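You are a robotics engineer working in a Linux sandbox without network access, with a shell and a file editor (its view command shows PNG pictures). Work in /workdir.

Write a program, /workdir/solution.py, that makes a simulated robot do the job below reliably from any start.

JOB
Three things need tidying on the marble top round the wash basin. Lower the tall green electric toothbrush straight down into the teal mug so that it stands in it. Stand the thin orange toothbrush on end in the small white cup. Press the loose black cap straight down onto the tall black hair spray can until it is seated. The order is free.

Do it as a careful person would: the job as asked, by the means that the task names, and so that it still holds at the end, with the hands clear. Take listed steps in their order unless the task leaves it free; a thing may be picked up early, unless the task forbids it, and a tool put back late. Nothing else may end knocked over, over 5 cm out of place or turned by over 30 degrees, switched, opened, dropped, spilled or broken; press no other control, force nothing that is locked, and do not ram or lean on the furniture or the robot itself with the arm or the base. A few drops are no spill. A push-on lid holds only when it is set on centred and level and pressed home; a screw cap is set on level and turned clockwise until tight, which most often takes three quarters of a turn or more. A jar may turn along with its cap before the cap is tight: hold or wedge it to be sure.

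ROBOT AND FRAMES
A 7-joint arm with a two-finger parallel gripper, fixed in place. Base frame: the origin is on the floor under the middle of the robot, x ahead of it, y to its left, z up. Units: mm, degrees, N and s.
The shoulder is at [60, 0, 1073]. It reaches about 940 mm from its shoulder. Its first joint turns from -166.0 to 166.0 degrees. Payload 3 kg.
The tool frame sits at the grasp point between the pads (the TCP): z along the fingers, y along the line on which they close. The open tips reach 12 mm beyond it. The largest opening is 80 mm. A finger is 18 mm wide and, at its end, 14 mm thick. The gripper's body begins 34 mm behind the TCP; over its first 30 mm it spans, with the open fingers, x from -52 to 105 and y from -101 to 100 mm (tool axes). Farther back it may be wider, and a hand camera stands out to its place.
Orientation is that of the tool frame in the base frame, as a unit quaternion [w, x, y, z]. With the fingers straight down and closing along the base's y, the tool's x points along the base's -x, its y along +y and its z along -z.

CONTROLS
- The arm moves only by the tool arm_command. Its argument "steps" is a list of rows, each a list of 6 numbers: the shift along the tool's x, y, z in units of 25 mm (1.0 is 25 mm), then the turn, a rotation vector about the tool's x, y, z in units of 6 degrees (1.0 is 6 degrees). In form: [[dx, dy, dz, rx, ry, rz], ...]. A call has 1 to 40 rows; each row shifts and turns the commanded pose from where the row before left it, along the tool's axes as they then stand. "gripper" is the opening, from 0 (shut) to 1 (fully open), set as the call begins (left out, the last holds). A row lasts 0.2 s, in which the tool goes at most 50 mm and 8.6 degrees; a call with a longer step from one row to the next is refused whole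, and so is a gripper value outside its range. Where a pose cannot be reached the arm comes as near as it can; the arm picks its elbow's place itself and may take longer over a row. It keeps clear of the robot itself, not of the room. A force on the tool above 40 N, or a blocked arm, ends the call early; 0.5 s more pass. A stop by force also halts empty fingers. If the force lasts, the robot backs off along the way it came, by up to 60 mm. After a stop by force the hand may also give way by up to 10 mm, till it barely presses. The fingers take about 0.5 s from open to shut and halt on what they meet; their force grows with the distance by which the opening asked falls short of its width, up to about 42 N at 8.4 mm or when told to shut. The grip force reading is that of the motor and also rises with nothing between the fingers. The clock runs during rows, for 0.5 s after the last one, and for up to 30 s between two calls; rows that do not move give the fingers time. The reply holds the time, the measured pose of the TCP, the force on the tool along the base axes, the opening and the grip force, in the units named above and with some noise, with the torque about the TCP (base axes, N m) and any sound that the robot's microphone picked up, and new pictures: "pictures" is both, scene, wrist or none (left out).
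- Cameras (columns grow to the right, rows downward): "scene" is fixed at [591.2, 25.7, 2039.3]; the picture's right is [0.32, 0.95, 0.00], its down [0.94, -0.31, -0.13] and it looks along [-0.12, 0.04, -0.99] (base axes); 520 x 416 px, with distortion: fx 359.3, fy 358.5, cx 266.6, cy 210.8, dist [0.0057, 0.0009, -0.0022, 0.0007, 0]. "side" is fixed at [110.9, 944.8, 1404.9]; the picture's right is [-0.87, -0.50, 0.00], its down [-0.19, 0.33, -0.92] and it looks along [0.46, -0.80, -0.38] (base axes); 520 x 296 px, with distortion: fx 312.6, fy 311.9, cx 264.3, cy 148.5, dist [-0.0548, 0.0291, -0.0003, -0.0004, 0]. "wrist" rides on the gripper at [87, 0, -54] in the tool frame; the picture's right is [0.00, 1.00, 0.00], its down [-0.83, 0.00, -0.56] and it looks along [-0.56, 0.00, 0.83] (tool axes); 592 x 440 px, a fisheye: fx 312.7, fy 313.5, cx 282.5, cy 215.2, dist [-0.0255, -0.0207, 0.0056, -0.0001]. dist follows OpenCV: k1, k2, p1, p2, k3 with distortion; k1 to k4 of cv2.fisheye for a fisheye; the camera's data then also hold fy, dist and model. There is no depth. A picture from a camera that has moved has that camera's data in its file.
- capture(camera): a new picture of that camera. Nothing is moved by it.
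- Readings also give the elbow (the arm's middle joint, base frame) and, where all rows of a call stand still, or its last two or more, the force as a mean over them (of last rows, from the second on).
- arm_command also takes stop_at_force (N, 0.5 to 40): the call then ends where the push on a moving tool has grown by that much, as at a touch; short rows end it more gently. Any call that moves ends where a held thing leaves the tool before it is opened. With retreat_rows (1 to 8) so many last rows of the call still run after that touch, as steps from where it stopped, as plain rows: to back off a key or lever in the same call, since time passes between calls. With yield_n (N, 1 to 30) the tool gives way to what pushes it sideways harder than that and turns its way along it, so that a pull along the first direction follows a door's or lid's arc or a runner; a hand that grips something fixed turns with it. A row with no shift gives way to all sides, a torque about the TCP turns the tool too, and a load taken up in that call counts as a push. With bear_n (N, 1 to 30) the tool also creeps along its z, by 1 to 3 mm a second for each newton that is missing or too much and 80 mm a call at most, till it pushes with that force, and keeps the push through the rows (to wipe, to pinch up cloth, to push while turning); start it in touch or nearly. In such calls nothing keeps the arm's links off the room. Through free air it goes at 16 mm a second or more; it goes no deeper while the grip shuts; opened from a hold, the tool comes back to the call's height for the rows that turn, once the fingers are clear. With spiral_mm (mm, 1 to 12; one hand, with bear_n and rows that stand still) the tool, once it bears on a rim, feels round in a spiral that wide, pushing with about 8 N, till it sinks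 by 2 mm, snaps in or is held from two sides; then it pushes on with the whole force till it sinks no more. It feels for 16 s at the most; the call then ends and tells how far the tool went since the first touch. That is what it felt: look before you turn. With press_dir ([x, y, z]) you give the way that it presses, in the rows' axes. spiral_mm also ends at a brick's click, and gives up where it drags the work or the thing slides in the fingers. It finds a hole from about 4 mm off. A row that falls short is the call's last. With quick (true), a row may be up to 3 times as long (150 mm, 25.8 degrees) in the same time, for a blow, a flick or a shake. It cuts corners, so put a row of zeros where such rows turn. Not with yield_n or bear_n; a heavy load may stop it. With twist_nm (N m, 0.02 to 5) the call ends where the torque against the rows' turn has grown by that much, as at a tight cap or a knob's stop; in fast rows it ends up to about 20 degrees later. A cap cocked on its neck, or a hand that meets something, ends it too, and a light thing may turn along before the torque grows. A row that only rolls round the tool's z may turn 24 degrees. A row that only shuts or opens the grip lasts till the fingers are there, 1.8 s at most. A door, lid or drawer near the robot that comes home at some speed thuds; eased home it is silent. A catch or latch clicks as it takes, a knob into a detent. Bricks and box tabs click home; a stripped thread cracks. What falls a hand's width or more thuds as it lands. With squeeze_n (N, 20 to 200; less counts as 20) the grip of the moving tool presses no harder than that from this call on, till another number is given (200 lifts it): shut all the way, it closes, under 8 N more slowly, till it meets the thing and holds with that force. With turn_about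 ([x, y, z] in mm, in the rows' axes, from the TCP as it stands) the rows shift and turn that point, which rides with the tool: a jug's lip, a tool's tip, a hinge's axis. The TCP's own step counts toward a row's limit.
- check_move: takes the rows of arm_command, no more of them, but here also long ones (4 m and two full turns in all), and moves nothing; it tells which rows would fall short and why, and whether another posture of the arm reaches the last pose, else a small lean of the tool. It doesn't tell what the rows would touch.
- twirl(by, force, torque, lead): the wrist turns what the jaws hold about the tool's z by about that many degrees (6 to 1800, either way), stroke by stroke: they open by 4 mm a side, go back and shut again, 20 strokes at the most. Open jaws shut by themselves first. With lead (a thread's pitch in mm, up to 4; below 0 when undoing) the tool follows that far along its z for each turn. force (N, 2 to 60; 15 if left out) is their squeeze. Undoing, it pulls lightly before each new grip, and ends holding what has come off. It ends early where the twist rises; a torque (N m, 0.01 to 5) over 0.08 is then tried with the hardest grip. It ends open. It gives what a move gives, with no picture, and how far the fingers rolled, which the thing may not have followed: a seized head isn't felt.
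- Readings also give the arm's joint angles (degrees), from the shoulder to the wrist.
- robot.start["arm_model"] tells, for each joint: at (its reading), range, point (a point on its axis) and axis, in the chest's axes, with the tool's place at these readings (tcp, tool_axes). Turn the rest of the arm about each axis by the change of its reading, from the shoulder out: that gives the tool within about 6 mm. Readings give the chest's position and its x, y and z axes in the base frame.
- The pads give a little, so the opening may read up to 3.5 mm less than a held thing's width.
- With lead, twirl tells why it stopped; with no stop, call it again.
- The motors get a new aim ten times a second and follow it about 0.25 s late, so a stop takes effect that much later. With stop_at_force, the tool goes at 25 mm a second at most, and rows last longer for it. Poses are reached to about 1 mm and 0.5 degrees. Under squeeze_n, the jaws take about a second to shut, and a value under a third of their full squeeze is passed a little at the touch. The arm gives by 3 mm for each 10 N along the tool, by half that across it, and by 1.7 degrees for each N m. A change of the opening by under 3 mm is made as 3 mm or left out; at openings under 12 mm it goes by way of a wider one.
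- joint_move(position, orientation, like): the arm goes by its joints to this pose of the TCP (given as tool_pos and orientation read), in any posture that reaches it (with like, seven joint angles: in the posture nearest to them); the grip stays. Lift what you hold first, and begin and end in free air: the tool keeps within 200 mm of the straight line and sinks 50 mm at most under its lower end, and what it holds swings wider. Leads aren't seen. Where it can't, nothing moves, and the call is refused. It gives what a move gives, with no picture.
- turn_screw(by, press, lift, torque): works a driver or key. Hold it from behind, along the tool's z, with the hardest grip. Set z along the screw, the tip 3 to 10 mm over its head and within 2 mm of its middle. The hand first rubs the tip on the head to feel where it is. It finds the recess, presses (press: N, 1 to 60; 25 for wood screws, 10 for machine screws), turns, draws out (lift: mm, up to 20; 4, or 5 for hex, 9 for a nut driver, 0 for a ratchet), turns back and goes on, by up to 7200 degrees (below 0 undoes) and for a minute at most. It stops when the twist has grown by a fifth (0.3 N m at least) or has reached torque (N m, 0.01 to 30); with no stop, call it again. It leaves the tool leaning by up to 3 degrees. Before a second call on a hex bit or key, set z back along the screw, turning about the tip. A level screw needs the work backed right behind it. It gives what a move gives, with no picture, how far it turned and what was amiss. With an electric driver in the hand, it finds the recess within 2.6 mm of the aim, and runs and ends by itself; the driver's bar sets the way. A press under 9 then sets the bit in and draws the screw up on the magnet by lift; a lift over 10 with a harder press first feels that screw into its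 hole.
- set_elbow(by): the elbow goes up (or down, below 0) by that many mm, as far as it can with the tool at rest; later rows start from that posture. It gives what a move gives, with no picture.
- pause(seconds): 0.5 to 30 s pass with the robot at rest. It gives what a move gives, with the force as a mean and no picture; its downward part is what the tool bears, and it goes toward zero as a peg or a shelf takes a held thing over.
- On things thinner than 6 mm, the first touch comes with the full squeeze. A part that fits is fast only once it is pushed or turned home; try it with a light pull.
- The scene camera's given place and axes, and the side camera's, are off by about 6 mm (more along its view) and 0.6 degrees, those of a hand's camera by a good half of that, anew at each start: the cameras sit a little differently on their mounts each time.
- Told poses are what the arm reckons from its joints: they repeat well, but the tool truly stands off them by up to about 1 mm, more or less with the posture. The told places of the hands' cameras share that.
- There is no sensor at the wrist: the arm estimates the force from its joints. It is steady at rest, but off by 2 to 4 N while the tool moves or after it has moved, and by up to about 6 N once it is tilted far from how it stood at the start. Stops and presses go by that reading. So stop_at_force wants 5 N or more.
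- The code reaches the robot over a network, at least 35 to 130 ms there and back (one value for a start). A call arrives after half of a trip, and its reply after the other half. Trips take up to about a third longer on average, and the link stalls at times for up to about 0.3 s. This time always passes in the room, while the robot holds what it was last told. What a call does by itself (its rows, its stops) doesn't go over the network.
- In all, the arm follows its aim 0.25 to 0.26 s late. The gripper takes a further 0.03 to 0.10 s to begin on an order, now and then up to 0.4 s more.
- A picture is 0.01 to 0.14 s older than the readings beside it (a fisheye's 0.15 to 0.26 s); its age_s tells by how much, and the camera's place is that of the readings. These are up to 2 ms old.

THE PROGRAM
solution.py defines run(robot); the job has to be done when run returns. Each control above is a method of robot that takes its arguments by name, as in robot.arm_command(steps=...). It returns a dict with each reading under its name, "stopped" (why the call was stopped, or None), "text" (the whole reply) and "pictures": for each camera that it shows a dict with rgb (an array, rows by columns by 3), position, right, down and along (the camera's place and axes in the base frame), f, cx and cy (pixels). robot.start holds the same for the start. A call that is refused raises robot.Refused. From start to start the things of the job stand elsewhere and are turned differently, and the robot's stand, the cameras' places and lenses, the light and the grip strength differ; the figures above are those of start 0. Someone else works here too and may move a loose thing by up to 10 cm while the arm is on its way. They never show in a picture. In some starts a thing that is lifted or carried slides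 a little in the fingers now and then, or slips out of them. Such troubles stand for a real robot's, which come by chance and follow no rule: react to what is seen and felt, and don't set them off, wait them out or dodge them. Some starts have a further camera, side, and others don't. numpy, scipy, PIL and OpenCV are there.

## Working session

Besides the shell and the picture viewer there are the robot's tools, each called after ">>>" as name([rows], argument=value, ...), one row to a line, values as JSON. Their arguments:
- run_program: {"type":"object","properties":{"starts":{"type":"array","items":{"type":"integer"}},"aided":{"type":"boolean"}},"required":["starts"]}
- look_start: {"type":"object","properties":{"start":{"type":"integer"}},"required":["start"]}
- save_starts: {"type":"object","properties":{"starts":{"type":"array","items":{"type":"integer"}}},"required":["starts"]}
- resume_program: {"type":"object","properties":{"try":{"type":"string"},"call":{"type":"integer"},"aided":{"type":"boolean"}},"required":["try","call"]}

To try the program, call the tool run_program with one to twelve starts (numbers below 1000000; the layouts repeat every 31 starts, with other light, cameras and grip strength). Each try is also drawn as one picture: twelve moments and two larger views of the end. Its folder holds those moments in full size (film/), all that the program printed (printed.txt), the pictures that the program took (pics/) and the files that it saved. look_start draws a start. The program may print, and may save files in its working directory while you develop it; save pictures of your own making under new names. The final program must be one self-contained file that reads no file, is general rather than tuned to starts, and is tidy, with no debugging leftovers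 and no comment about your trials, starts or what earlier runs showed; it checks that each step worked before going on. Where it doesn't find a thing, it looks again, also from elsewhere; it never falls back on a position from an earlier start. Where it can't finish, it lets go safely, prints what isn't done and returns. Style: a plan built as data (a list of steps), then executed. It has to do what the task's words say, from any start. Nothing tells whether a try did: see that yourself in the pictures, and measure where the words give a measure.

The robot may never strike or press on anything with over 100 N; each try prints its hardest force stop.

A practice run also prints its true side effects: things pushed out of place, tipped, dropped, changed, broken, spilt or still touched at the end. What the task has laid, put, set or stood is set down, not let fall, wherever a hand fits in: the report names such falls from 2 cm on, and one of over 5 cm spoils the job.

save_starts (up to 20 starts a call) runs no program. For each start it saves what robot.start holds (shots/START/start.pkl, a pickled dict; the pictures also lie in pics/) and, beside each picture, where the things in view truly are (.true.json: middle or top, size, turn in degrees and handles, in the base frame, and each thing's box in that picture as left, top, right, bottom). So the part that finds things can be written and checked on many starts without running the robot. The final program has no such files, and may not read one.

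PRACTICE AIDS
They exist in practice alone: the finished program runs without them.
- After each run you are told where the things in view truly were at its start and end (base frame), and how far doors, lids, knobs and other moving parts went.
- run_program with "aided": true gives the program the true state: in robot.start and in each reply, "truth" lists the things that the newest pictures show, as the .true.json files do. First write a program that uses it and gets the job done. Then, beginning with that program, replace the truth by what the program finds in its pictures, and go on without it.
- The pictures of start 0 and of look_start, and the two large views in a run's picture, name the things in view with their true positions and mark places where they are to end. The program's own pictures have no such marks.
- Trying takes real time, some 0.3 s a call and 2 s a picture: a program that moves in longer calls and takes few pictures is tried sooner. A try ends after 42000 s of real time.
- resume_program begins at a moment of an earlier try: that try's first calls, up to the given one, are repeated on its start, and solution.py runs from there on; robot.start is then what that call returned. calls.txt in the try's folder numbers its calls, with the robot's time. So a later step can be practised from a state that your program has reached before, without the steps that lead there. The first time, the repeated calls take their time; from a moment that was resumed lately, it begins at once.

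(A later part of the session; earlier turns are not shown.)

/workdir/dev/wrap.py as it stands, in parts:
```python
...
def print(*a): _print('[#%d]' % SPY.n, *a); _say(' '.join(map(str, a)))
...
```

>>> run_program(starts=[56,63,64,65,66,67,68,69,70,71,72,73], aided=true)

```text
start 56: the program ran to its end; ended at 365 s after 198 calls; force stops 0; side effects: none; picture: runs/028_start56/film.png
truly, at the start (base frame, mm): electric toothbrush middle [523.0, 529.0, 989.0], turned 102.0 degrees; tooth mug top [730.0, 477.0, 884.0], turned 180.0 degrees; toothbrush middle [630.0, 382.0, 889.0], turned -180.0 degrees; rinsing cup top [630.0, 482.0, 884.0], turned 180.0 degrees; hair spray can middle [742.0, -242.0, 979.0], turned -60.0 degrees
truly, at the end (base frame, mm): electric toothbrush middle [733.0, 478.0, 993.0], turned 89.0 degrees; toothbrush middle [618.0, 483.0, 974.0], turned -90.0 degrees; rinsing cup top [630.0, 482.0, 884.0], turned -180.0 degrees; hair spray can middle [742.0, -242.0, 979.0], turned -60.0 degrees; rinsing cup middle [630.0, 482.0, 915.0], turned -180.0 degrees; basin tap lever middle [716.0, 95.0, 957.0], turned to -0.0 degrees (shut 0.0, open 28.0); tooth mug middle [730.0, 477.0, 928.0], turned 180.0 degrees
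truly, parts that move: soap dispenser pump slides from 0 (shut) to 14 (open) mm: -0 at the start, -0 to -0 on the way, -0 at the end; shower gel flip cap turns from 0 (shut) to 130 (open) degrees: -0 at the start, -0 to -0 on the way, -0 at the end; shampoo flip cap turns from 0 (shut) to 130 (open) degrees: -0 at the start, -0 to -0 on the way, -0 at the end; basin tap lever turns from 0 (shut) to 28 (open) degrees: -0 at the start, -0 to -0 on the way, -0 at the end; shower wall-side door turns from 0 (shut) to 36 (open) degrees: 31 at the start, 31 to 31 on the way, 31 at the end; electric toothbrush button slides from 0 (shut) to 2 (open) mm: -0 at the start, -0 to -0 on the way, -0 at the end; vanity first door turns from 0 (shut) to 88 (open) degrees: 0 at the start, 0 to 0 on the way, 0 at the end
[#30] stand the electric toothbrush in the mug: the electric toothbrush has shifted in the fingers
[#90] stand the orange toothbrush in the cup: the orange toothbrush is no longer where it was
[#198] done: stand the electric toothbrush in the mug
[#198] done: stand the orange toothbrush in the cup
[#198] done: press the cap onto the spray can
cpu 33 s

start 63: the program ran to its end; ended at 457 s after 246 calls; force stops 0; side effects: none; picture: runs/028_start63/film.png
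truly, at the start (base frame, mm): electric toothbrush middle [470.0, 524.0, 989.0], turned -48.0 degrees; tooth mug top [680.0, 531.0, 884.0], turned 180.0 degrees; toothbrush middle [548.0, 429.0, 889.0], turned -11.0 degrees; rinsing cup top [580.0, 536.0, 884.0], turned -180.0 degrees; hair spray can middle [671.0, -154.0, 979.0], turned -73.0 degrees; basin tap lever middle [666.0, 95.0, 957.0], turned to -0.0 degrees (shut 0.0, open 28.0); soap dispenser pump middle [739.0, -51.0, 1057.0], slid to -0.0 (shut 0.0, open 14.0); soap dispenser middle [748.0, -56.0, 956.0], turned -120.0 degrees; shower gel flip cap middle [624.0, -294.0, 1068.0], turned to -0.0 degrees (shut 0.0, open 130.0); hair spray can cap middle [580.0, -194.0, 900.0], turned 180.0 degrees; mini rose water bottle cap middle [765.0, -132.0, 957.0], turned -110.0 degrees
truly, at the end (base frame, mm): electric toothbrush middle [680.0, 531.0, 993.0], turned -86.0 degrees; tooth mug top [680.0, 531.0, 884.0], turned 180.0 degrees; toothbrush middle [571.0, 544.0, 974.0], turned -90.0 degrees; rinsing cup top [582.0, 543.0, 884.0], turned -161.0 degrees; hair spray can middle [670.0, -154.0, 979.0], turned -73.0 degrees; basin tap lever middle [666.0, 95.0, 957.0], turned to -0.0 degrees (shut 0.0, open 28.0); electric toothbrush button middle [664.0, 530.0, 984.0], slid to -0.0 (shut 0.0, open 2.0); rinsing cup middle [582.0, 543.0, 915.0], turned -161.0 degrees; tooth mug middle [680.0, 531.0, 928.0], turned 180.0 degrees; soap dispenser pump middle [739.0, -51.0, 1057.0], slid to -0.0 (shut 0.0, open 14.0)
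truly, parts that move: basin tap lever turns from 0 (shut) to 28 (open) degrees: -0 at the start, -0 to -0 on the way, -0 at the end; soap dispenser pump slides from 0 (shut) to 14 (open) mm: -0 at the start, -0 to -0 on the way, -0 at the end; shower gel flip cap turns from 0 (shut) to 130 (open) degrees: -0 at the start, -0 to -0 on the way, -0 at the end; shampoo flip cap turns from 0 (shut) to 130 (open) degrees: -0 at the start, -0 to -0 on the way, -0 at the end; shower wall-side door turns from 0 (shut) to 36 (open) degrees: 31 at the start, 31 to 31 on the way, 31 at the end; electric toothbrush button slides from 0 (shut) to 2 (open) mm: -0 at the start, -0 to -0 on the way, -0 at the end; vanity first door turns from 0 (shut) to 88 (open) degrees: 0 at the start, 0 to 0 on the way, 0 at the end; vanity second door turns from 0 (shut) to 88 (open) degrees: 0 at the start, 0 to 0 on the way, 0 at the end
[#246] done: stand the electric toothbrush in the mug
[#246] done: stand the orange toothbrush in the cup
[#246] done: press the cap onto the spray can
cpu 40 s

start 64: the program ran to its end; ended at 503 s after 270 calls; force stops 0; side effects: guest brush on the floor; picture: runs/028_start64/film.png
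truly, at the start (base frame, mm): electric toothbrush middle [673.0, 620.0, 989.0], turned -146.0 degrees; tooth mug top [680.0, 523.0, 884.0], turned 180.0 degrees; toothbrush middle [496.0, 464.0, 889.0], turned 0.0 degrees; rinsing cup top [580.0, 528.0, 884.0], turned 180.0 degrees; hair spray can middle [717.0, -205.0, 979.0], turned 4.0 degrees; rinsing cup middle [580.0, 528.0, 915.0], turned 180.0 degrees
truly, at the end (base frame, mm): electric toothbrush middle [677.0, 522.0, 993.0], turned -174.0 degrees; tooth mug top [680.0, 523.0, 884.0], turned -180.0 degrees; toothbrush middle [185.0, 542.0, 9.0], turned 0.0 degrees; rinsing cup top [580.0, 528.0, 884.0], turned 180.0 degrees; hair spray can middle [716.0, -205.0, 979.0], turned 4.0 degrees; hair spray can cap middle [716.0, -205.0, 1070.0], turned -177.0 degrees; soap dispenser pump middle [739.0, -59.0, 1057.0], slid to -0.0 (shut 0.0, open 14.0); shower gel flip cap middle [624.0, -302.0, 1068.0], turned to -0.0 degrees (shut 0.0, open 130.0); shampoo flip cap middle [728.0, -274.0, 1038.0], turned to -0.0 degrees (shut 0.0, open 130.0); shower gel bottle middle [624.0, -302.0, 970.0], turned -168.0 degrees; soap dispenser middle [748.0, -64.0, 956.0], turned -120.0 degrees; mini rose water bottle cap middle [765.0, -140.0, 957.0], turned -110.0 degrees; shampoo bottle middle [728.0, -274.0, 955.0], turned -160.0 degrees; basin tap lever middle [666.0, 145.0, 957.0], turned to -0.0 degrees (shut 0.0, open 28.0); mini rose water bottle middle [765.0, -140.0, 920.0], turned -110.0 degrees; shower wall-side door middle [560.0, -436.0, 1017.0], turned to 31.0 degrees (shut 0.0, open 36.0)
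truly, parts that move: basin tap lever turns from 0 (shut) to 28 (open) degrees: -0 at the start, -0 to -0 on the way, -0 at the end; soap dispenser pump slides from 0 (shut) to 14 (open) mm: -0 at the start, -0 to -0 on the way, -0 at the end; shower gel flip cap turns from 0 (shut) to 130 (open) degrees: -0 at the start, -0 to -0 on the way, -0 at the end; shampoo flip cap turns from 0 (shut) to 130 (open) degrees: -0 at the start, -0 to -0 on the way, -0 at the end; shower wall-side door turns from 0 (shut) to 36 (open) degrees: 31 at the start, 31 to 31 on the way, 31 at the end; electric toothbrush button slides from 0 (shut) to 2 (open) mm: -0 at the start, -0 to -0 on the way, -0 at the end; vanity first door turns from 0 (shut) to 88 (open) degrees: 0 at the start, 0 to 0 on the way, 0 at the end; vanity second door turns from 0 (shut) to 88 (open) degrees: 0 at the start, 0 to 0 on the way, 0 at the end
[#32] stand the electric toothbrush in the mug: the electric toothbrush has shifted in the fingers
[#101] stand the orange toothbrush in the cup: the orange toothbrush slipped out of the fingers
[#129] stand the orange toothbrush in the cup: the arm was stopped on its way (the held thing left the tool; the commanded pose is now the measured one)
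[#130] stand the orange toothbrush in the cup: the orange toothbrush slipped out of the fingers
[#174] stand the orange toothbrush in the cup: the orange toothbrush is nowhere to be seen
[#270] stand the orange toothbrush in the cup: the orange toothbrush is nowhere to be seen
[#270] done: stand the electric toothbrush in the mug
[#270] NOT done: stand the orange toothbrush in the cup
[#270] done: press the cap onto the spray can
cpu 78 s

start 65: the program ran to its end; ended at 327 s after 172 calls; force stops 0; side effects: none; picture: runs/028_start65/film.png
truly, at the start (base frame, mm): electric toothbrush middle [473.0, 615.0, 989.0], turned -146.0 degrees; tooth mug top [680.0, 584.0, 884.0], turned 180.0 degrees; toothbrush middle [655.0, 497.0, 889.0], turned -164.0 degrees; rinsing cup top [580.0, 589.0, 884.0], turned -180.0 degrees; hair spray can middle [683.0, -113.0, 979.0], turned 109.0 degrees; basin tap lever middle [666.0, 145.0, 957.0], turned to -0.0 degrees (shut 0.0, open 28.0); soap dispenser pump middle [739.0, 2.0, 1057.0], slid to -0.0 (shut 0.0, open 14.0)
truly, at the end (base frame, mm): electric toothbrush middle [680.0, 586.0, 993.0], turned 176.0 degrees; tooth mug top [680.0, 584.0, 884.0], turned -180.0 degrees; toothbrush middle [569.0, 591.0, 974.0], turned 102.0 degrees; rinsing cup top [580.0, 589.0, 884.0], turned 180.0 degrees; hair spray can middle [683.0, -113.0, 979.0], turned 109.0 degrees; basin tap lever middle [666.0, 145.0, 957.0], turned to -0.0 degrees (shut 0.0, open 28.0); rinsing cup middle [580.0, 589.0, 915.0], turned 180.0 degrees; electric toothbrush button middle [681.0, 603.0, 984.0], slid to -0.0 (shut 0.0, open 2.0); tooth mug middle [680.0, 584.0, 928.0], turned -180.0 degrees; soap dispenser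 pump middle [739.0, 2.0, 1057.0], slid to -0.0 (shut 0.0, open 14.0)
truly, parts that move: basin tap lever turns from 0 (shut) to 28 (open) degrees: -0 at the start, -0 to -0 on the way, -0 at the end; soap dispenser pump slides from 0 (shut) to 14 (open) mm: -0 at the start, -0 to -0 on the way, -0 at the end; shower gel flip cap turns from 0 (shut) to 130 (open) degrees: -0 at the start, -0 to -0 on the way, -0 at the end; shampoo flip cap turns from 0 (shut) to 130 (open) degrees: -0 at the start, -0 to -0 on the way, -0 at the end; shower wall-side door turns from 0 (shut) to 36 (open) degrees: 31 at the start, 31 to 31 on the way, 31 at the end; electric toothbrush button slides from 0 (shut) to 2 (open) mm: -0 at the start, -0 to -0 on the way, -0 at the end; vanity first door turns from 0 (shut) to 88 (open) degrees: 0 at the start, 0 to 0 on the way, 0 at the end
[#172] done: stand the electric toothbrush in the mug
[#172] done: stand the orange toothbrush in the cup
[#172] done: press the cap onto the spray can
cpu 35 s

start 66: the program ran to its end; ended at 451 s after 253 calls; force stops 0; side effects: none; picture: runs/028_start66/film.png
truly, at the start (base frame, mm): electric toothbrush middle [437.0, 510.0, 989.0], turned -52.0 degrees; tooth mug top [680.0, 539.0, 884.0], turned 180.0 degrees; toothbrush middle [704.0, 414.0, 889.0], turned -135.0 degrees; rinsing cup top [580.0, 544.0, 884.0], turned 180.0 degrees; hair spray can middle [691.0, -151.0, 979.0], turned 61.0 degrees; electric toothbrush button middle [424.0, 500.0, 980.0], slid to -0.0 (shut 0.0, open 2.0); basin tap lever middle [666.0, 95.0, 957.0], turned to -0.0 degrees (shut 0.0, open 28.0); rinsing cup middle [580.0, 544.0, 915.0], turned 180.0 degrees
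truly, at the end (base frame, mm): electric toothbrush middle [679.0, 540.0, 993.0], turned -55.0 degrees; tooth mug top [680.0, 539.0, 884.0], turned 180.0 degrees; toothbrush middle [570.0, 545.0, 974.0], turned -144.0 degrees; rinsing cup top [580.0, 544.0, 884.0], turned 180.0 degrees; hair spray can middle [691.0, -151.0, 979.0], turned 62.0 degrees; basin tap lever middle [666.0, 95.0, 957.0], turned to -0.0 degrees (shut 0.0, open 28.0); electric toothbrush button middle [665.0, 530.0, 984.0], slid to -0.0 (shut 0.0, open 2.0); rinsing cup middle [580.0, 544.0, 915.0], turned 180.0 degrees; tooth mug middle [680.0, 539.0, 928.0], turned 180.0 degrees; soap dispenser pump middle [739.0, -43.0, 1057.0], slid to -0.0 (shut 0.0, open 14.0)
truly, parts that move: electric toothbrush button slides from 0 (shut) to 2 (open) mm: -0 at the start, -0 to -0 on the way, -0 at the end; basin tap lever turns from 0 (shut) to 28 (open) degrees: -0 at the start, -0 to -0 on the way, -0 at the end; shower gel flip cap turns from 0 (shut) to 130 (open) degrees: -0 at the start, -0 to -0 on the way, -0 at the end; soap dispenser pump slides from 0 (shut) to 14 (open) mm: -0 at the start, -0 to -0 on the way, -0 at the end; shampoo flip cap turns from 0 (shut) to 130 (open) degrees: -0 at the start, -0 to -0 on the way, -0 at the end; shower wall-side door turns from 0 (shut) to 36 (open) degrees: 31 at the start, 31 to 31 on the way, 31 at the end
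[#29] stand the electric toothbrush in the mug: the electric toothbrush has shifted in the fingers
[#60] stand the electric toothbrush in the mug: the electric toothbrush has shifted in the fingers
[#135] stand the orange toothbrush in the cup: the orange toothbrush has shifted in the fingers
[#253] done: stand the electric toothbrush in the mug
[#253] done: stand the orange toothbrush in the cup
[#253] done: press the cap onto the spray can
cpu 30 s

start 67: the program ran to its end; ended at 330 s after 166 calls; force stops 0; side effects: none; picture: runs/028_start67/film.png
truly, at the start (base frame, mm): electric toothbrush middle [469.0, 413.0, 989.0], turned -26.0 degrees; tooth mug top [680.0, 483.0, 884.0], turned 180.0 degrees; toothbrush middle [631.0, 408.0, 889.0], turned 3.0 degrees; rinsing cup top [580.0, 488.0, 884.0], turned 180.0 degrees; hair spray can middle [660.0, -239.0, 979.0], turned 102.0 degrees; basin tap lever middle [666.0, 95.0, 957.0], turned to -0.0 degrees (shut 0.0, open 28.0); soap dispenser pump middle [739.0, -99.0, 1057.0], slid to -0.0 (shut 0.0, open 14.0); electric toothbrush button middle [462.0, 398.0, 980.0], slid to -0.0 (shut 0.0, open 2.0)
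truly, at the end (base frame, mm): electric toothbrush middle [682.0, 484.0, 993.0], turned -12.0 degrees; tooth mug top [680.0, 483.0, 884.0], turned -180.0 degrees; toothbrush middle [570.0, 489.0, 974.0], turned 80.0 degrees; rinsing cup top [580.0, 488.0, 884.0], turned 180.0 degrees; hair spray can middle [659.0, -238.0, 979.0], turned 101.0 degrees; electric toothbrush button middle [679.0, 467.0, 984.0], slid to -0.0 (shut 0.0, open 2.0); rinsing cup middle [580.0, 488.0, 915.0], turned 180.0 degrees; basin tap lever middle [666.0, 95.0, 957.0], turned to -0.0 degrees (shut 0.0, open 28.0); tooth mug middle [680.0, 483.0, 928.0], turned -180.0 degrees
truly, parts that move: basin tap lever turns from 0 (shut) to 28 (open) degrees: -0 at the start, -0 to -0 on the way, -0 at the end; soap dispenser pump slides from 0 (shut) to 14 (open) mm: -0 at the start, -0 to -0 on the way, -0 at the end; electric toothbrush button slides from 0 (shut) to 2 (open) mm: -0 at the start, -0 to -0 on the way, -0 at the end; shower gel flip cap turns from 0 (shut) to 130 (open) degrees: -0 at the start, -0 to -0 on the way, -0 at the end; shampoo flip cap turns from 0 (shut) to 130 (open) degrees: -0 at the start, -0 to -0 on the way, -0 at the end; shower wall-side door turns from 0 (shut) to 36 (open) degrees: 31 at the start, 31 to 31 on the way, 31 at the end; vanity first door turns from 0 (shut) to 88 (open) degrees: 0 at the start, 0 to 0 on the way, 0 at the end; vanity second door turns from 0 (shut) to 88 (open) degrees: 0 at the start, 0 to 0 on the way, 0 at the end
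[#166] done: stand the electric toothbrush in the mug
[#166] done: stand the orange toothbrush in the cup
[#166] done: press the cap onto the spray can
cpu 31 s

start 68: the program ran to its end; ended at 1269 s after 608 calls; force stops 0; side effects: none; picture: runs/028_start68/film.png
truly, at the start (base frame, mm): electric toothbrush middle [488.0, 551.0, 989.0], turned 106.0 degrees; tooth mug top [680.0, 591.0, 884.0], turned 180.0 degrees; toothbrush middle [534.0, 462.0, 889.0], turned 9.0 degrees; rinsing cup top [580.0, 596.0, 884.0], turned 180.0 degrees; hair spray can middle [750.0, -139.0, 979.0], turned -135.0 degrees
truly, at the end (base frame, mm): electric toothbrush middle [523.0, 468.0, 895.0], turned 88.0 degrees; tooth mug top [680.0, 591.0, 884.0], turned 180.0 degrees; toothbrush middle [585.0, 583.0, 974.0], turned -70.0 degrees; rinsing cup top [580.0, 596.0, 884.0], turned 180.0 degrees; hair spray can middle [751.0, -139.0, 979.0], turned -136.0 degrees; basin tap lever middle [666.0, 145.0, 957.0], turned to -0.0 degrees (shut 0.0, open 28.0); rinsing cup middle [580.0, 596.0, 915.0], turned 180.0 degrees; tooth mug middle [680.0, 591.0, 928.0], turned 180.0 degrees; soap dispenser pump middle [739.0, 9.0, 1057.0], slid to -0.0 (shut 0.0, open 14.0)
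truly, parts that move: shower gel flip cap turns from 0 (shut) to 130 (open) degrees: -0 at the start, -0 to -0 on the way, -0 at the end; soap dispenser pump slides from 0 (shut) to 14 (open) mm: -0 at the start, -0 to -0 on the way, -0 at the end; shampoo flip cap turns from 0 (shut) to 130 (open) degrees: -0 at the start, -0 to -0 on the way, -0 at the end; basin tap lever turns from 0 (shut) to 28 (open) degrees: -0 at the start, -0 to -0 on the way, -0 at the end; shower wall-side door turns from 0 (shut) to 36 (open) degrees: 31 at the start, 31 to 31 on the way, 31 at the end; electric toothbrush button slides from 0 (shut) to 2 (open) mm: -0 at the start, -0 to 0.4 on the way, -0 at the end; vanity first door turns from 0 (shut) to 88 (open) degrees: 0 at the start, 0 to 0 on the way, 0 at the end; vanity second door turns from 0 (shut) to 88 (open) degrees: 0 at the start, 0 to 0 on the way, 0 at the end
[#31] stand the electric toothbrush in the mug: the electric toothbrush has shifted in the fingers
[#65] stand the electric toothbrush in the mug: the electric toothbrush has shifted in the fingers
[#95] stand the electric toothbrush in the mug: the electric toothbrush has shifted in the fingers
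[#303] stand the electric toothbrush in the mug: the electric toothbrush is no longer where it was
[#404] stand the electric toothbrush in the mug: there is no room to grasp the electric toothbrush
[#508] stand the electric toothbrush in the mug: there is no room to grasp the electric toothbrush
[#608] stand the electric toothbrush in the mug: there is no room to grasp the electric toothbrush
[#608] NOT done: stand the electric toothbrush in the mug
[#608] done: stand the orange toothbrush in the cup
[#608] done: press the cap onto the spray can
cpu 245 s

start 69: the program ran to its end; ended at 380 s after 205 calls; force stops 0; side effects: none; picture: runs/028_start69/film.png
truly, at the start (base frame, mm): electric toothbrush middle [783.0, -127.0, 989.0], turned -177.0 degrees; tooth mug top [897.0, -65.0, 884.0], turned 135.0 degrees; toothbrush middle [849.0, -198.0, 889.0], turned 15.0 degrees; rinsing cup top [829.0, 9.0, 884.0], turned 135.0 degrees; hair spray can middle [414.0, -553.0, 979.0], turned -177.0 degrees; basin tap lever middle [574.0, -369.0, 957.0], turned to -0.0 degrees (shut 0.0, open 28.0); soap dispenser pump middle [527.0, -519.0, 1057.0], slid to -0.0 (shut 0.0, open 14.0); soap dispenser middle [530.0, -528.0, 956.0], turned -165.0 degrees
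truly, at the end (base frame, mm): electric toothbrush middle [898.0, -67.0, 993.0], turned -157.0 degrees; tooth mug top [897.0, -65.0, 884.0], turned 135.0 degrees; toothbrush middle [822.0, 20.0, 974.0], turned 145.0 degrees; rinsing cup top [829.0, 9.0, 884.0], turned 135.0 degrees; hair spray can middle [414.0, -552.0, 979.0], turned -178.0 degrees; basin tap lever middle [574.0, -369.0, 957.0], turned to -0.0 degrees (shut 0.0, open 28.0); electric toothbrush button middle [892.0, -52.0, 984.0], slid to -0.0 (shut 0.0, open 2.0); rinsing cup middle [829.0, 9.0, 915.0], turned 135.0 degrees; tooth mug middle [897.0, -65.0, 928.0], turned 135.0 degrees; soap dispenser pump middle [527.0, -519.0, 1057.0], slid to -0.0 (shut 0.0, open 14.0)
truly, parts that move: basin tap lever turns from 0 (shut) to 28 (open) degrees: -0 at the start, -0 to -0 on the way, -0 at the end; soap dispenser pump slides from 0 (shut) to 14 (open) mm: -0 at the start, -0 to -0 on the way, -0 at the end; shower gel flip cap turns from 0 (shut) to 130 (open) degrees: -0 at the start, -0 to -0 on the way, -0 at the end; shampoo flip cap turns from 0 (shut) to 130 (open) degrees: -0 at the start, -0 to -0 on the way, -0 at the end; shower wall-side door turns from 0 (shut) to 36 (open) degrees: 31 at the start, 31 to 31 on the way, 31 at the end; electric toothbrush button slides from 0 (shut) to 2 (open) mm: -0 at the start, -0 to -0 on the way, -0 at the end; wash room light switch turns from -7 (shut) to 7 (open) degrees: 7 at the start, 7 to 7 on the way, 7 at the end; bathroom light switch turns from -7 (shut) to 7 (open) degrees: 7 at the start, 7 to 7 on the way, 7 at the end
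[#205] done: stand the electric toothbrush in the mug
[#205] done: stand the orange toothbrush in the cup
[#205] done: press the cap onto the spray can
cpu 37 s

start 70: the program ran to its end; ended at 619 s after 352 calls; force stops 0; side effects: none; picture: runs/028_start70/film.png
truly, at the start (base frame, mm): electric toothbrush middle [560.0, 569.0, 989.0], turned -38.0 degrees; tooth mug top [730.0, 522.0, 884.0], turned 180.0 degrees; toothbrush middle [630.0, 428.0, 889.0], turned 180.0 degrees; rinsing cup top [630.0, 527.0, 884.0], turned 180.0 degrees; hair spray can middle [671.0, -123.0, 979.0], turned 65.0 degrees
truly, at the end (base frame, mm): electric toothbrush middle [732.0, 523.0, 993.0], turned -38.0 degrees; tooth mug top [730.0, 522.0, 884.0], turned 180.0 degrees; toothbrush middle [621.0, 520.0, 974.0], turned 160.0 degrees; hair spray can middle [672.0, -123.0, 979.0], turned 61.0 degrees; electric toothbrush button middle [722.0, 510.0, 984.0], slid to -0.0 (shut 0.0, open 2.0); rinsing cup middle [630.0, 526.0, 915.0], turned 178.0 degrees; basin tap lever middle [716.0, 145.0, 957.0], turned to -0.0 degrees (shut 0.0, open 28.0); tooth mug middle [730.0, 522.0, 928.0], turned 180.0 degrees
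truly, parts that move: soap dispenser pump slides from 0 (shut) to 14 (open) mm: -0 at the start, -0 to -0 on the way, -0 at the end; shower gel flip cap turns from 0 (shut) to 130 (open) degrees: -0 at the start, -0 to -0 on the way, -0 at the end; shampoo flip cap turns from 0 (shut) to 130 (open) degrees: -0 at the start, -0 to -0 on the way, -0 at the end; basin tap lever turns from 0 (shut) to 28 (open) degrees: -0 at the start, -0 to -0 on the way, -0 at the end; shower wall-side door turns from 0 (shut) to 36 (open) degrees: 31 at the start, 31 to 31 on the way, 31 at the end; electric toothbrush button slides from 0 (shut) to 2 (open) mm: -0 at the start, -0 to -0 on the way, -0 at the end; vanity first door turns from 0 (shut) to 88 (open) degrees: 0 at the start, 0 to 0 on the way, 0 at the end; vanity second door turns from 0 (shut) to 88 (open) degrees: 0 at the start, 0 to 0 on the way, 0 at the end
[#352] done: stand the electric toothbrush in the mug
[#352] done: stand the orange toothbrush in the cup
[#352] done: press the cap onto the spray can
cpu 42 s

start 71: the program ran to its end; ended at 423 s after 223 calls; force stops 0; side effects: none; picture: runs/028_start71/film.png
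truly, at the start (base frame, mm): electric toothbrush middle [451.0, 476.0, 989.0], turned -63.0 degrees; tooth mug top [680.0, 592.0, 884.0], turned 180.0 degrees; toothbrush middle [706.0, 443.0, 889.0], turned 124.0 degrees; rinsing cup top [580.0, 597.0, 884.0], turned -180.0 degrees; hair spray can middle [700.0, -123.0, 979.0], turned -82.0 degrees; electric toothbrush button middle [436.0, 468.0, 980.0], slid to -0.0 (shut 0.0, open 2.0); basin tap lever middle [666.0, 145.0, 957.0], turned to -0.0 degrees (shut 0.0, open 28.0)
truly, at the end (base frame, mm): electric toothbrush middle [681.0, 593.0, 993.0], turned -125.0 degrees; tooth mug top [680.0, 592.0, 884.0], turned -180.0 degrees; toothbrush middle [575.0, 593.0, 974.0], turned -170.0 degrees; rinsing cup top [579.0, 596.0, 884.0], turned 178.0 degrees; hair spray can middle [700.0, -123.0, 979.0], turned -81.0 degrees; basin tap lever middle [666.0, 145.0, 957.0], turned to -0.0 degrees (shut 0.0, open 28.0); electric toothbrush button middle [668.0, 602.0, 984.0], slid to -0.0 (shut 0.0, open 2.0); rinsing cup middle [579.0, 596.0, 915.0], turned 178.0 degrees; tooth mug middle [680.0, 592.0, 928.0], turned -180.0 degrees; soap dispenser pump middle [739.0, 10.0, 1057.0], slid to -0.0 (shut 0.0, open 14.0)
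truly, parts that move: electric toothbrush button slides from 0 (shut) to 2 (open) mm: -0 at the start, -0 to -0 on the way, -0 at the end; basin tap lever turns from 0 (shut) to 28 (open) degrees: -0 at the start, -0 to -0 on the way, -0 at the end; shower gel flip cap turns from 0 (shut) to 130 (open) degrees: -0 at the start, -0 to -0 on the way, -0 at the end; soap dispenser pump slides from 0 (shut) to 14 (open) mm: -0 at the start, -0 to -0 on the way, -0 at the end; shampoo flip cap turns from 0 (shut) to 130 (open) degrees: -0 at the start, -0 to -0 on the way, -0 at the end; shower wall-side door turns from 0 (shut) to 36 (open) degrees: 31 at the start, 31 to 31 on the way, 31 at the end
[#223] done: stand the electric toothbrush in the mug
[#223] done: stand the orange toothbrush in the cup
[#223] done: press the cap onto the spray can
cpu 42 s

start 72: the program ran to its end; ended at 408 s after 215 calls; force stops 0; side effects: none; picture: runs/028_start72/film.png
truly, at the start (base frame, mm): electric toothbrush middle [470.0, 542.0, 989.0], turned 72.0 degrees; tooth mug top [680.0, 595.0, 884.0], turned 180.0 degrees; toothbrush middle [685.0, 483.0, 889.0], turned -40.0 degrees; rinsing cup top [580.0, 600.0, 884.0], turned 180.0 degrees; hair spray can middle [677.0, -88.0, 979.0], turned -165.0 degrees; basin tap lever middle [666.0, 145.0, 957.0], turned to -0.0 degrees (shut 0.0, open 28.0); soap dispenser pump middle [739.0, 13.0, 1057.0], slid to -0.0 (shut 0.0, open 14.0); electric toothbrush button middle [486.0, 537.0, 980.0], slid to -0.0 (shut 0.0, open 2.0)
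truly, at the end (base frame, mm): electric toothbrush middle [680.0, 596.0, 993.0], turned 34.0 degrees; tooth mug top [680.0, 595.0, 884.0], turned 180.0 degrees; toothbrush middle [572.0, 590.0, 974.0], turned -97.0 degrees; rinsing cup top [580.0, 599.0, 884.0], turned 177.0 degrees; hair spray can middle [675.0, -88.0, 979.0], turned -165.0 degrees; basin tap lever middle [666.0, 145.0, 957.0], turned to -0.0 degrees (shut 0.0, open 28.0); electric toothbrush button middle [689.0, 583.0, 984.0], slid to -0.0 (shut 0.0, open 2.0); rinsing cup middle [580.0, 599.0, 915.0], turned 177.0 degrees; tooth mug middle [680.0, 595.0, 928.0], turned 180.0 degrees; soap dispenser pump middle [739.0, 13.0, 1057.0], slid to -0.0 (shut 0.0, open 14.0)
truly, parts that move: basin tap lever turns from 0 (shut) to 28 (open) degrees: -0 at the start, -0 to -0 on the way, -0 at the end; soap dispenser pump slides from 0 (shut) to 14 (open) mm: -0 at the start, -0 to -0 on the way, -0 at the end; electric toothbrush button slides from 0 (shut) to 2 (open) mm: -0 at the start, -0 to -0 on the way, -0 at the end; shower gel flip cap turns from 0 (shut) to 130 (open) degrees: -0 at the start, -0 to -0 on the way, -0 at the end; shampoo flip cap turns from 0 (shut) to 130 (open) degrees: -0 at the start, -0 to -0 on the way, -0 at the end; shower wall-side door turns from 0 (shut) to 36 (open) degrees: 31 at the start, 31 to 31 on the way, 31 at the end; vanity first door turns from 0 (shut) to 88 (open) degrees: 0 at the start, 0 to 0 on the way, 0 at the end
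[#215] done: stand the electric toothbrush in the mug
[#215] done: stand the orange toothbrush in the cup
[#215] done: press the cap onto the spray can
cpu 37 s

start 73: the program ran to its end; ended at 1322 s after 810 calls; force stops 0; side effects: none; picture: runs/028_start73/film.png
truly, at the start (base frame, mm): electric toothbrush middle [448.0, 639.0, 989.0], turned 105.0 degrees; tooth mug top [680.0, 636.0, 884.0], turned 180.0 degrees; toothbrush middle [658.0, 497.0, 889.0], turned 163.0 degrees; rinsing cup top [580.0, 641.0, 884.0], turned -180.0 degrees; hair spray can middle [750.0, -94.0, 979.0], turned -135.0 degrees; soap dispenser pump middle [739.0, 54.0, 1057.0], slid to -0.0 (shut 0.0, open 14.0); basin tap lever middle [666.0, 195.0, 957.0], turned to -0.0 degrees (shut 0.0, open 28.0); shower gel flip cap middle [624.0, -189.0, 1068.0], turned to -0.0 degrees (shut 0.0, open 130.0); soap dispenser middle [748.0, 49.0, 956.0], turned -120.0 degrees; hair spray can cap middle [580.0, -89.0, 900.0], turned 180.0 degrees
truly, at the end (base frame, mm): electric toothbrush middle [681.0, 638.0, 993.0], turned 126.0 degrees; toothbrush middle [567.0, 640.0, 974.0], turned 177.0 degrees; rinsing cup top [580.0, 641.0, 884.0], turned 180.0 degrees; hair spray can middle [749.0, -94.0, 979.0], turned -134.0 degrees; shower gel flip cap middle [624.0, -189.0, 1068.0], turned to -0.0 degrees (shut 0.0, open 130.0); hair spray can cap middle [749.0, -94.0, 1070.0], turned 6.0 degrees; soap dispenser pump middle [739.0, 54.0, 1057.0], slid to -0.0 (shut 0.0, open 14.0); shampoo flip cap middle [728.0, -161.0, 1038.0], turned to -0.0 degrees (shut 0.0, open 130.0); shower gel bottle middle [624.0, -189.0, 970.0], turned -168.0 degrees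; mini rose water bottle cap middle [765.0, -27.0, 957.0], turned -110.0 degrees; shampoo bottle middle [728.0, -161.0, 955.0], turned -160.0 degrees; soap dispenser middle [748.0, 49.0, 956.0], turned -120.0 degrees; basin tap lever middle [666.0, 195.0, 957.0], turned to -0.0 degrees (shut 0.0, open 28.0); mini rose water bottle middle [765.0, -27.0, 920.0], turned -110.0 degrees; shower wall-side door middle [560.0, -386.0, 1017.0], turned to 31.0 degrees (shut 0.0, open 36.0)
truly, parts that move: soap dispenser pump slides from 0 (shut) to 14 (open) mm: -0 at the start, -0 to -0 on the way, -0 at the end; basin tap lever turns from 0 (shut) to 28 (open) degrees: -0 at the start, -0 to -0 on the way, -0 at the end; shower gel flip cap turns from 0 (shut) to 130 (open) degrees: -0 at the start, -0 to -0 on the way, -0 at the end; shampoo flip cap turns from 0 (shut) to 130 (open) degrees: -0 at the start, -0 to -0 on the way, -0 at the end; shower wall-side door turns from 0 (shut) to 36 (open) degrees: 31 at the start, 31 to 31 on the way, 31 at the end; electric toothbrush button slides from 0 (shut) to 2 (open) mm: -0 at the start, -0 to -0 on the way, -0 at the end; vanity fifth door turns from 0 (shut) to 88 (open) degrees: 0 at the start, 0 to 0 on the way, 0 at the end
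[#30] stand the electric toothbrush in the mug: the electric toothbrush has shifted in the fingers
[#133] stand the orange toothbrush in the cup: something is in the hand's way
[#134] stand the orange toothbrush in the cup: the orange toothbrush slipped out of the fingers
[#565] press the cap onto the spray can: something is in the hand's way
[#626] press the cap onto the spray can: the fingers missed the black cap
[#670]    #670 REFUSED joint_move it found no way there; nothing moved
[#672]    #672 REFUSED joint_move it found no way there; nothing moved
[#675]    #675 REFUSED joint_move it found no way there; nothing moved
[#675] press the cap onto the spray can: a joint move was refused (it found no way there; nothing moved)
[#678]    #678 REFUSED joint_move it found no way there; nothing moved
[#679]    #679 REFUSED joint_move it found no way there; nothing moved
[#681]    #681 REFUSED joint_move it found no way there; nothing moved
[#681] skipping a view: a joint move was refused (it found no way there; nothing moved)
[#694] press the cap onto the spray can: the black cap lies otherwise than it seemed
[#810] done: stand the electric toothbrush in the mug
[#810] done: stand the orange toothbrush in the cup
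[#810] done: press the cap onto the spray can
cpu 66 s
```

```bash
cd /workdir; python3 dev/holds.py 028; grep -v "search all\|seated\|follow True" runs/028_start68/trace.txt | cut -c1-210 | head -50
```

```text
028_start56 electric #27 w26 slid [-32.  -0.   6.] #30 z+71 w8
028_start56 brush #117 w12 slid [3. 3. 1.] #125 z+217 w12
028_start64 electric #29 w26 slid [-61.  -1.  10.] #32 z+67 w7
028_start64 electric #62 w26 slid [-8. -0.  2.] #68 z+174 w25
028_start64 brush #98 w12 OUT #100 arm_c z+0..56 t+3
028_start64 brush #123 w12 OUT #129 joint z+165..205 t+10
028_start66 electric #26 w26 slid [-53.   1.  10.] #29 z+70 w8
028_start66 electric #57 w26 slid [-39.   1.  10.] #60 z+70 w8
028_start68 electric #28 w26 slid [-49.  -1.   8.] #31 z+51 w7
028_start68 electric #62 w26 slid [-44.  -1.   7.] #65 z+70 w8
028_start68 electric #92 w26 slid [-16.  -0.   3.] #95 z+70 w24
028_start69 cap #163 w43 slid [3. 1. 5.] #166 z+69 w43
028_start70 electric #29 w26 slid [-4. -0.  1.] #37 z+169 w26
028_start70 brush #96 w12 slid [ 1. -1.  4.] #104 z+216 w12
028_start73 electric #27 w26 slid [-44.   0.  10.] #30 z+70 w8
028_start73 electric #58 w26 slid [-4. -1.  0.] #64 z+174 w26
028_start73 brush #123 w12 OUT #132 arm_c z+217..216 t+13
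028_start73 cap #556 w44 slid [ 9. -1. -4.] #559 z+70 w40
[('brush', 20), ('brush out', 3), ('brush slid', 2), ('cap', 23), ('cap slid', 2), ('electric', 29), ('electric slid', 11)]
#18 transfer electric toothbrush cost 2.0 w64
#30 arm_command stop=stopped in row 7: the held thing left the tool; the commanded pose is now the measured one heard=None F=[1.0, -4.9, 0.6] at [487.1, 550.6, 1053.4] w=7.4
#31 held s=122.3 slant=79.7 w=7.4 lost=0.12/3699 toothbrush c=[ 487.4  549.8 1039.8] tilt=0 b=65 ERR=[ 0.4 -0.2 49.8] truetilt=0
stand the electric toothbrush in the mug: the electric toothbrush has shifted in the fingers
#32 held s=122.3 slant=79.7 w=7.4 lost=0.12/3699 toothbrush c=[ 487.4  549.8 1039.9] tilt=0 b=65 ERR=[ 0.4 -0.2 49.9] truetilt=0
#36 arm_command stop=stopped in row 5: the force on the tool changed by as much as was asked; the commanded pose now lies on the ro heard=None F=[3.7, -2.8, -0.9] at [487.3, 550.3, 1065.5] w=7.0
#51 transfer electric toothbrush cost 1.9 w64
#65 held s=122.1 slant=80.0 w=7.8 lost=0.16/3594 toothbrush c=[ 489.8  540.5 1059.3] tilt=0 b=91 ERR=[ 0.8 -1.5 44.3] truetilt=1
stand the electric toothbrush in the mug: the electric toothbrush has shifted in the fingers
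#66 held s=122.1 slant=80.0 w=7.8 lost=0.16/3594 toothbrush c=[ 489.8  540.5 1059.4] tilt=0 b=-102 ERR=[ 0.8 -1.5 44.4] truetilt=1
#67 arm_command stop=stopped in row 13: the force on the tool changed by as much as was asked; the commanded pose now lies on the r heard=None F=[3.5, 0.0, 1.8] at [489.4, 541.3, 1046.7] w=7.8
#81 transfer electric toothbrush cost 1.9 w64
#95 held s=121.9 slant=80.0 w=24.2 lost=0.20/3685 toothbrush c=[ 488.9  541.6 1059.3] tilt=0 b=75 ERR=[-0.1 -0.4 16.3] truetilt=1
stand the electric toothbrush in the mug: the electric toothbrush has shifted in the fingers
#96 arm_command stop=stopped in row 24: the force on the tool changed by as much as was asked; the commanded pose now lies on the r heard=None F=[2.6, -1.1, -0.1] at [488.0, 541.8, 1018.2] w=24.2
#110 transfer orange toothbrush None
#110 restage (array([-244.,  161.,    8.]), array([0.7, 0.7, 0. ]))
#110 drag [ 13. -13.   0.]
#120 arm_command stop=stopped in row 13: the force on the tool changed by as much as was asked; the commanded pose now lies on the r heard=None F=[1.4, -1.8, -1.9] at [519.2, 464.9, 904.0] w=0.0
#134 transfer orange toothbrush None
#134 restage (array([ -0., 300.,   8.]), array([1., 0., 0.]))
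#134 drag [52.  0.  0.]
#144 arm_command stop=stopped in row 14: the force on the tool changed by as much as was asked; the commanded pose now lies on the r heard=None F=[1.0, -0.5, -0.4] at [528.6, 454.5, 903.9] w=0.0
#160 transfer orange toothbrush cost 6.6 w32
#160 drag None
#172 held s=119.9 slant=80.0 w=12.1 lost=0.06/2453 toothbrush c=[585.1 450.4 955.4] tilt=90 b=9 ERR=[ 0.1 -0.6 -3.6] truetilt=0
#179 held s=119.9 slant=80.0 w=12.1 lost=0.09/2453 toothbrush c=[ 506.5  487.5 1094.2] tilt=0 b=-25 ERR=[-1.5  3.5  0.2] truetilt=90
#181 held s=119.9 slant=80.0 w=12.1 lost=0.02/2453 toothbrush c=[ 579.2  594.2 1089.5] tilt=0 b=-25 ERR=[-1.8  4.2  0.5] truetilt=90
#181  search near score 0.17 cup c=[592.  561.2 915. ] tilt=0 b=0 ERR=[ 12.  -34.8   0. ] truetilt=None ERR=[ 12.  -34.8   0. ] truetilt=0
#183 held s=119.9 slant=80.0 w=12.1 lost=0.03/2453 toothbrush c=[ 580.1  594.5 1050.5] tilt=0 b=-25 ERR=[-1.9  3.5  0.5] truetilt=90
#183  search near score 0.17 cup c=[530.5 570.9 915. ] tilt=0 b=0 ERR=[-49.5 -25.1   0. ] truetilt=None ERR=[-49.5 -25.1   0. ] truetilt=0
#186 arm_command stop=stopped in row 10: the force on the tool changed by as much as was asked; the commanded pose now lies on the r heard=None F=[2.5, -4.6, 0.5] at [586.2, 577.9, 1004.2] w=12.1
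#199 transfer black cap cost 4.8 w78
#208  search near score 0.80 cap c=[ 580.8 -136.6  900. ] tilt=0 b=0 ERR=[ 0.8 -2.6  0. ] truetilt=0
#216 held s=25.1 slant=28.0 w=40.2 lost=0.00/12024 cap c=[ 580.  -136.   970.6] tilt=0 b=95 ERR=[-1.   1.  -0.4] truetilt=0
#222 held s=25.1 slant=28.0 w=40.2 lost=0.00/12024 cap c=[ 724.3 -142.1 1125. ] tilt=0 b=-8 ERR=[-1.7 -0.1  0. ] truetilt=0
#224 held s=25.1 slant=28.0 w=40.2 lost=0.00/12024 cap c=[ 750.3 -139.5 1120.2] tilt=0 b=180 ERR=[-0.7 -0.5  0.2] truetilt=0
#226 held s=25.1 slant=28.0 w=44.5 lost=0.00/12024 cap c=[ 751.  -138.9 1103.7] tilt=0 b=158 ERR=[-1.   0.1  0.7] truetilt=0
#229 arm_command stop=stopped in row 12: the force on the tool changed by as much as was asked; the commanded pose now lies on the r heard=None F=[-0.7, -0.6, -0.4] at [750.2, -138.5, 1076.8] w=44.5
#236 arm_command stop=None heard=snap F=[-2.2, 0.1, 19.6] at [750.4, -138.6, 1075.3] w=44.5
#256 transfer electric toothbrush None
#256 restage (array([-109.,  315.,   18.]), array([1., 0., 0.]))
#256 drag None
#271 held s=122.1 slant=89.9 w=26.1 lost=0.00/5106 toothbrush c=[ 489.   542.3 1059.4] tilt=0 b=75 ERR=[ 1.  -0.7 -0.6] truetilt=1
#278 arm_command stop=stopped in row 33: the force on the tool changed by as much as was asked; the commanded pose now lies on the r heard=click F=[-0.3, -0.4, 0.6] at [517.1, 469.1, 897.1] w=26.1
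#294 transfer electric toothbrush None
#294 restage (array([-94., 315.,  18.]), array([1., 0., 0.]))
#294 drag None
#302 follow False toothbrush c=[501.2 459.  894.5] tilt=90 b=-0 ERR=[-2.8 -2.  -0.5] truetilt=90 [0.43 0.5 ]
stand the electric toothbrush in the mug: the electric toothbrush is no longer where it was
```

```bash
cd /workdir && cat > tmp/z5.py <<'P'
import sys,glob,pickle,numpy as np
from scipy.spatial.transform import Rotation as R
TN={'electric':'electric toothbrush','brush':'toothbrush','cap':'hair spray can cap'}
for d in sorted(sum((glob.glob(f'/workdir/runs/{p}*_start*') for p in sys.argv[1:]),[])):
    log=pickle.load(open(d+'/log.pkl','rb'));ep=None;out=[];g=0
    for n,k,o in log[1:]:
        if 'grip_width' not in o: continue
        w=o['grip_width']
        if ep is None and k.get('gripper')==0 and k.get('squeeze_n') and w>3:
            ep=dict(what='cap' if w>33 else 'electric' if w>20 else 'brush',rel=[],ev='');g=max(g,o['gripper_force']);continue
        if ep is None: continue
        if k.get('gripper',0)>0 or w<3 or 'snap' in str(o.get('heard')):
            out.append(ep['what'][0].upper()+':'+ep['ev']+(' OUT' if w<3 else ''));ep=None;continue
        for t in (o.get('truth') or []) if o.get('pictures') else []:
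            if t['name']==TN[ep['what']] and 'centre' in t:
                rel=R.from_quat(o['orientation'],scalar_first=True).inv().apply(np.array(t['centre'])-o['tool_pos'])
                if ep['rel']:
                    e=np.linalg.norm(rel-ep['rel'][-1]);ep['ev']+='.' if e<1.9 else '(%.0f)'%e
                ep['rel'].append(rel)
    print(d.split('/')[-1][:3]+'_'+d.split('start')[1],'g%.0f'%g,' '.join(out))
P
python3 tmp/z5.py 025 027 028; python3 dev/show.py -r 028_start68 29,31 028_start64 32 028_start66 29
```

```text
025_31 g28 E:.... B:.... C:.(4)..
025_32 g22 E:.... B:.... C:.... B:....
025_33 g25 E:.... B:.... C:....
025_34 g42 E:. OUT E:. E:.... C:....
025_36 g31 E:.... B:.... C:....
025_37 g39 E:(29). E:.... B:.(3) OUT B:.... C:....
025_38 g38 E:(34). OUT C:....
025_39 g40 E:. OUT E:.... B:.... C:.... C:.... C:....
025_40 g41 E:.... B:.... C:....
025_42 g20 E:(16). E:.... B:(7)(3).. C:.... B:....
025_43 g26 E:.... B:.... C:....
025_44 g40 E:.... B:.... C:....
027_51 g32 E:.... B:.... C:....
027_52 g35 E:.... B:.... C:....
027_53 g38 E:.(4)(4). B:.... C:....
027_54 g35 E:.... B:. OUT B:.(3).. C:....
027_55 g38 E:.... B:.... C:....
027_56 g33 E:.... B:. OUT B:.... C:....
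027_57 g44 E:.... B:.... C:....
027_58 g41 E:(23). E:.... B:.... C:...(2)
027_59 g33 E:.... B:.... C:....
027_60 g24 E:.... B:(2)(2).. C:.... B:....
027_61 g27 E:(41). E:.(2).. B:.... C:....
027_62 g22 E:(14). E:.... B:.... C:....
028_56 g33 E:(33). E:.... B:.(4).. C:....
028_63 g42 E:.... B:.... C:.... B:.... B:....
028_64 g28 E:(62). E:.(8).. B: OUT B:. OUT C:....
028_65 g36 E:.... B:.... C:....
028_66 g25 E:(54). E:(40). E:...(3) B:..(2). B:.... C:....
028_67 g27 E:.... B:.... C:....
028_68 g30 E:(50). E:(44). E:(16) B:.... C:(3)... E:. E:. E:. E:. E:. E:. E:. E:. E:.
028_69 g41 E:.... B:.... C:(6)...
028_70 g39 E:..(4). B:(2)(4).. C:.(2).. C:.... C:.... B:....
028_71 g27 E:.... B:.... C:.... B:....
028_72 g35 E:.... B:.... C:.... B:....
028_73 g32 E:(45). E:.(4).. B:.(4) OUT B:.... C:.... C:.... C:.... C:.... C:.... C:(10)... C:. E: C:. C:.... C:....
028_start68 [29, 31]
028_start64 [32]
028_start66 [29]
```

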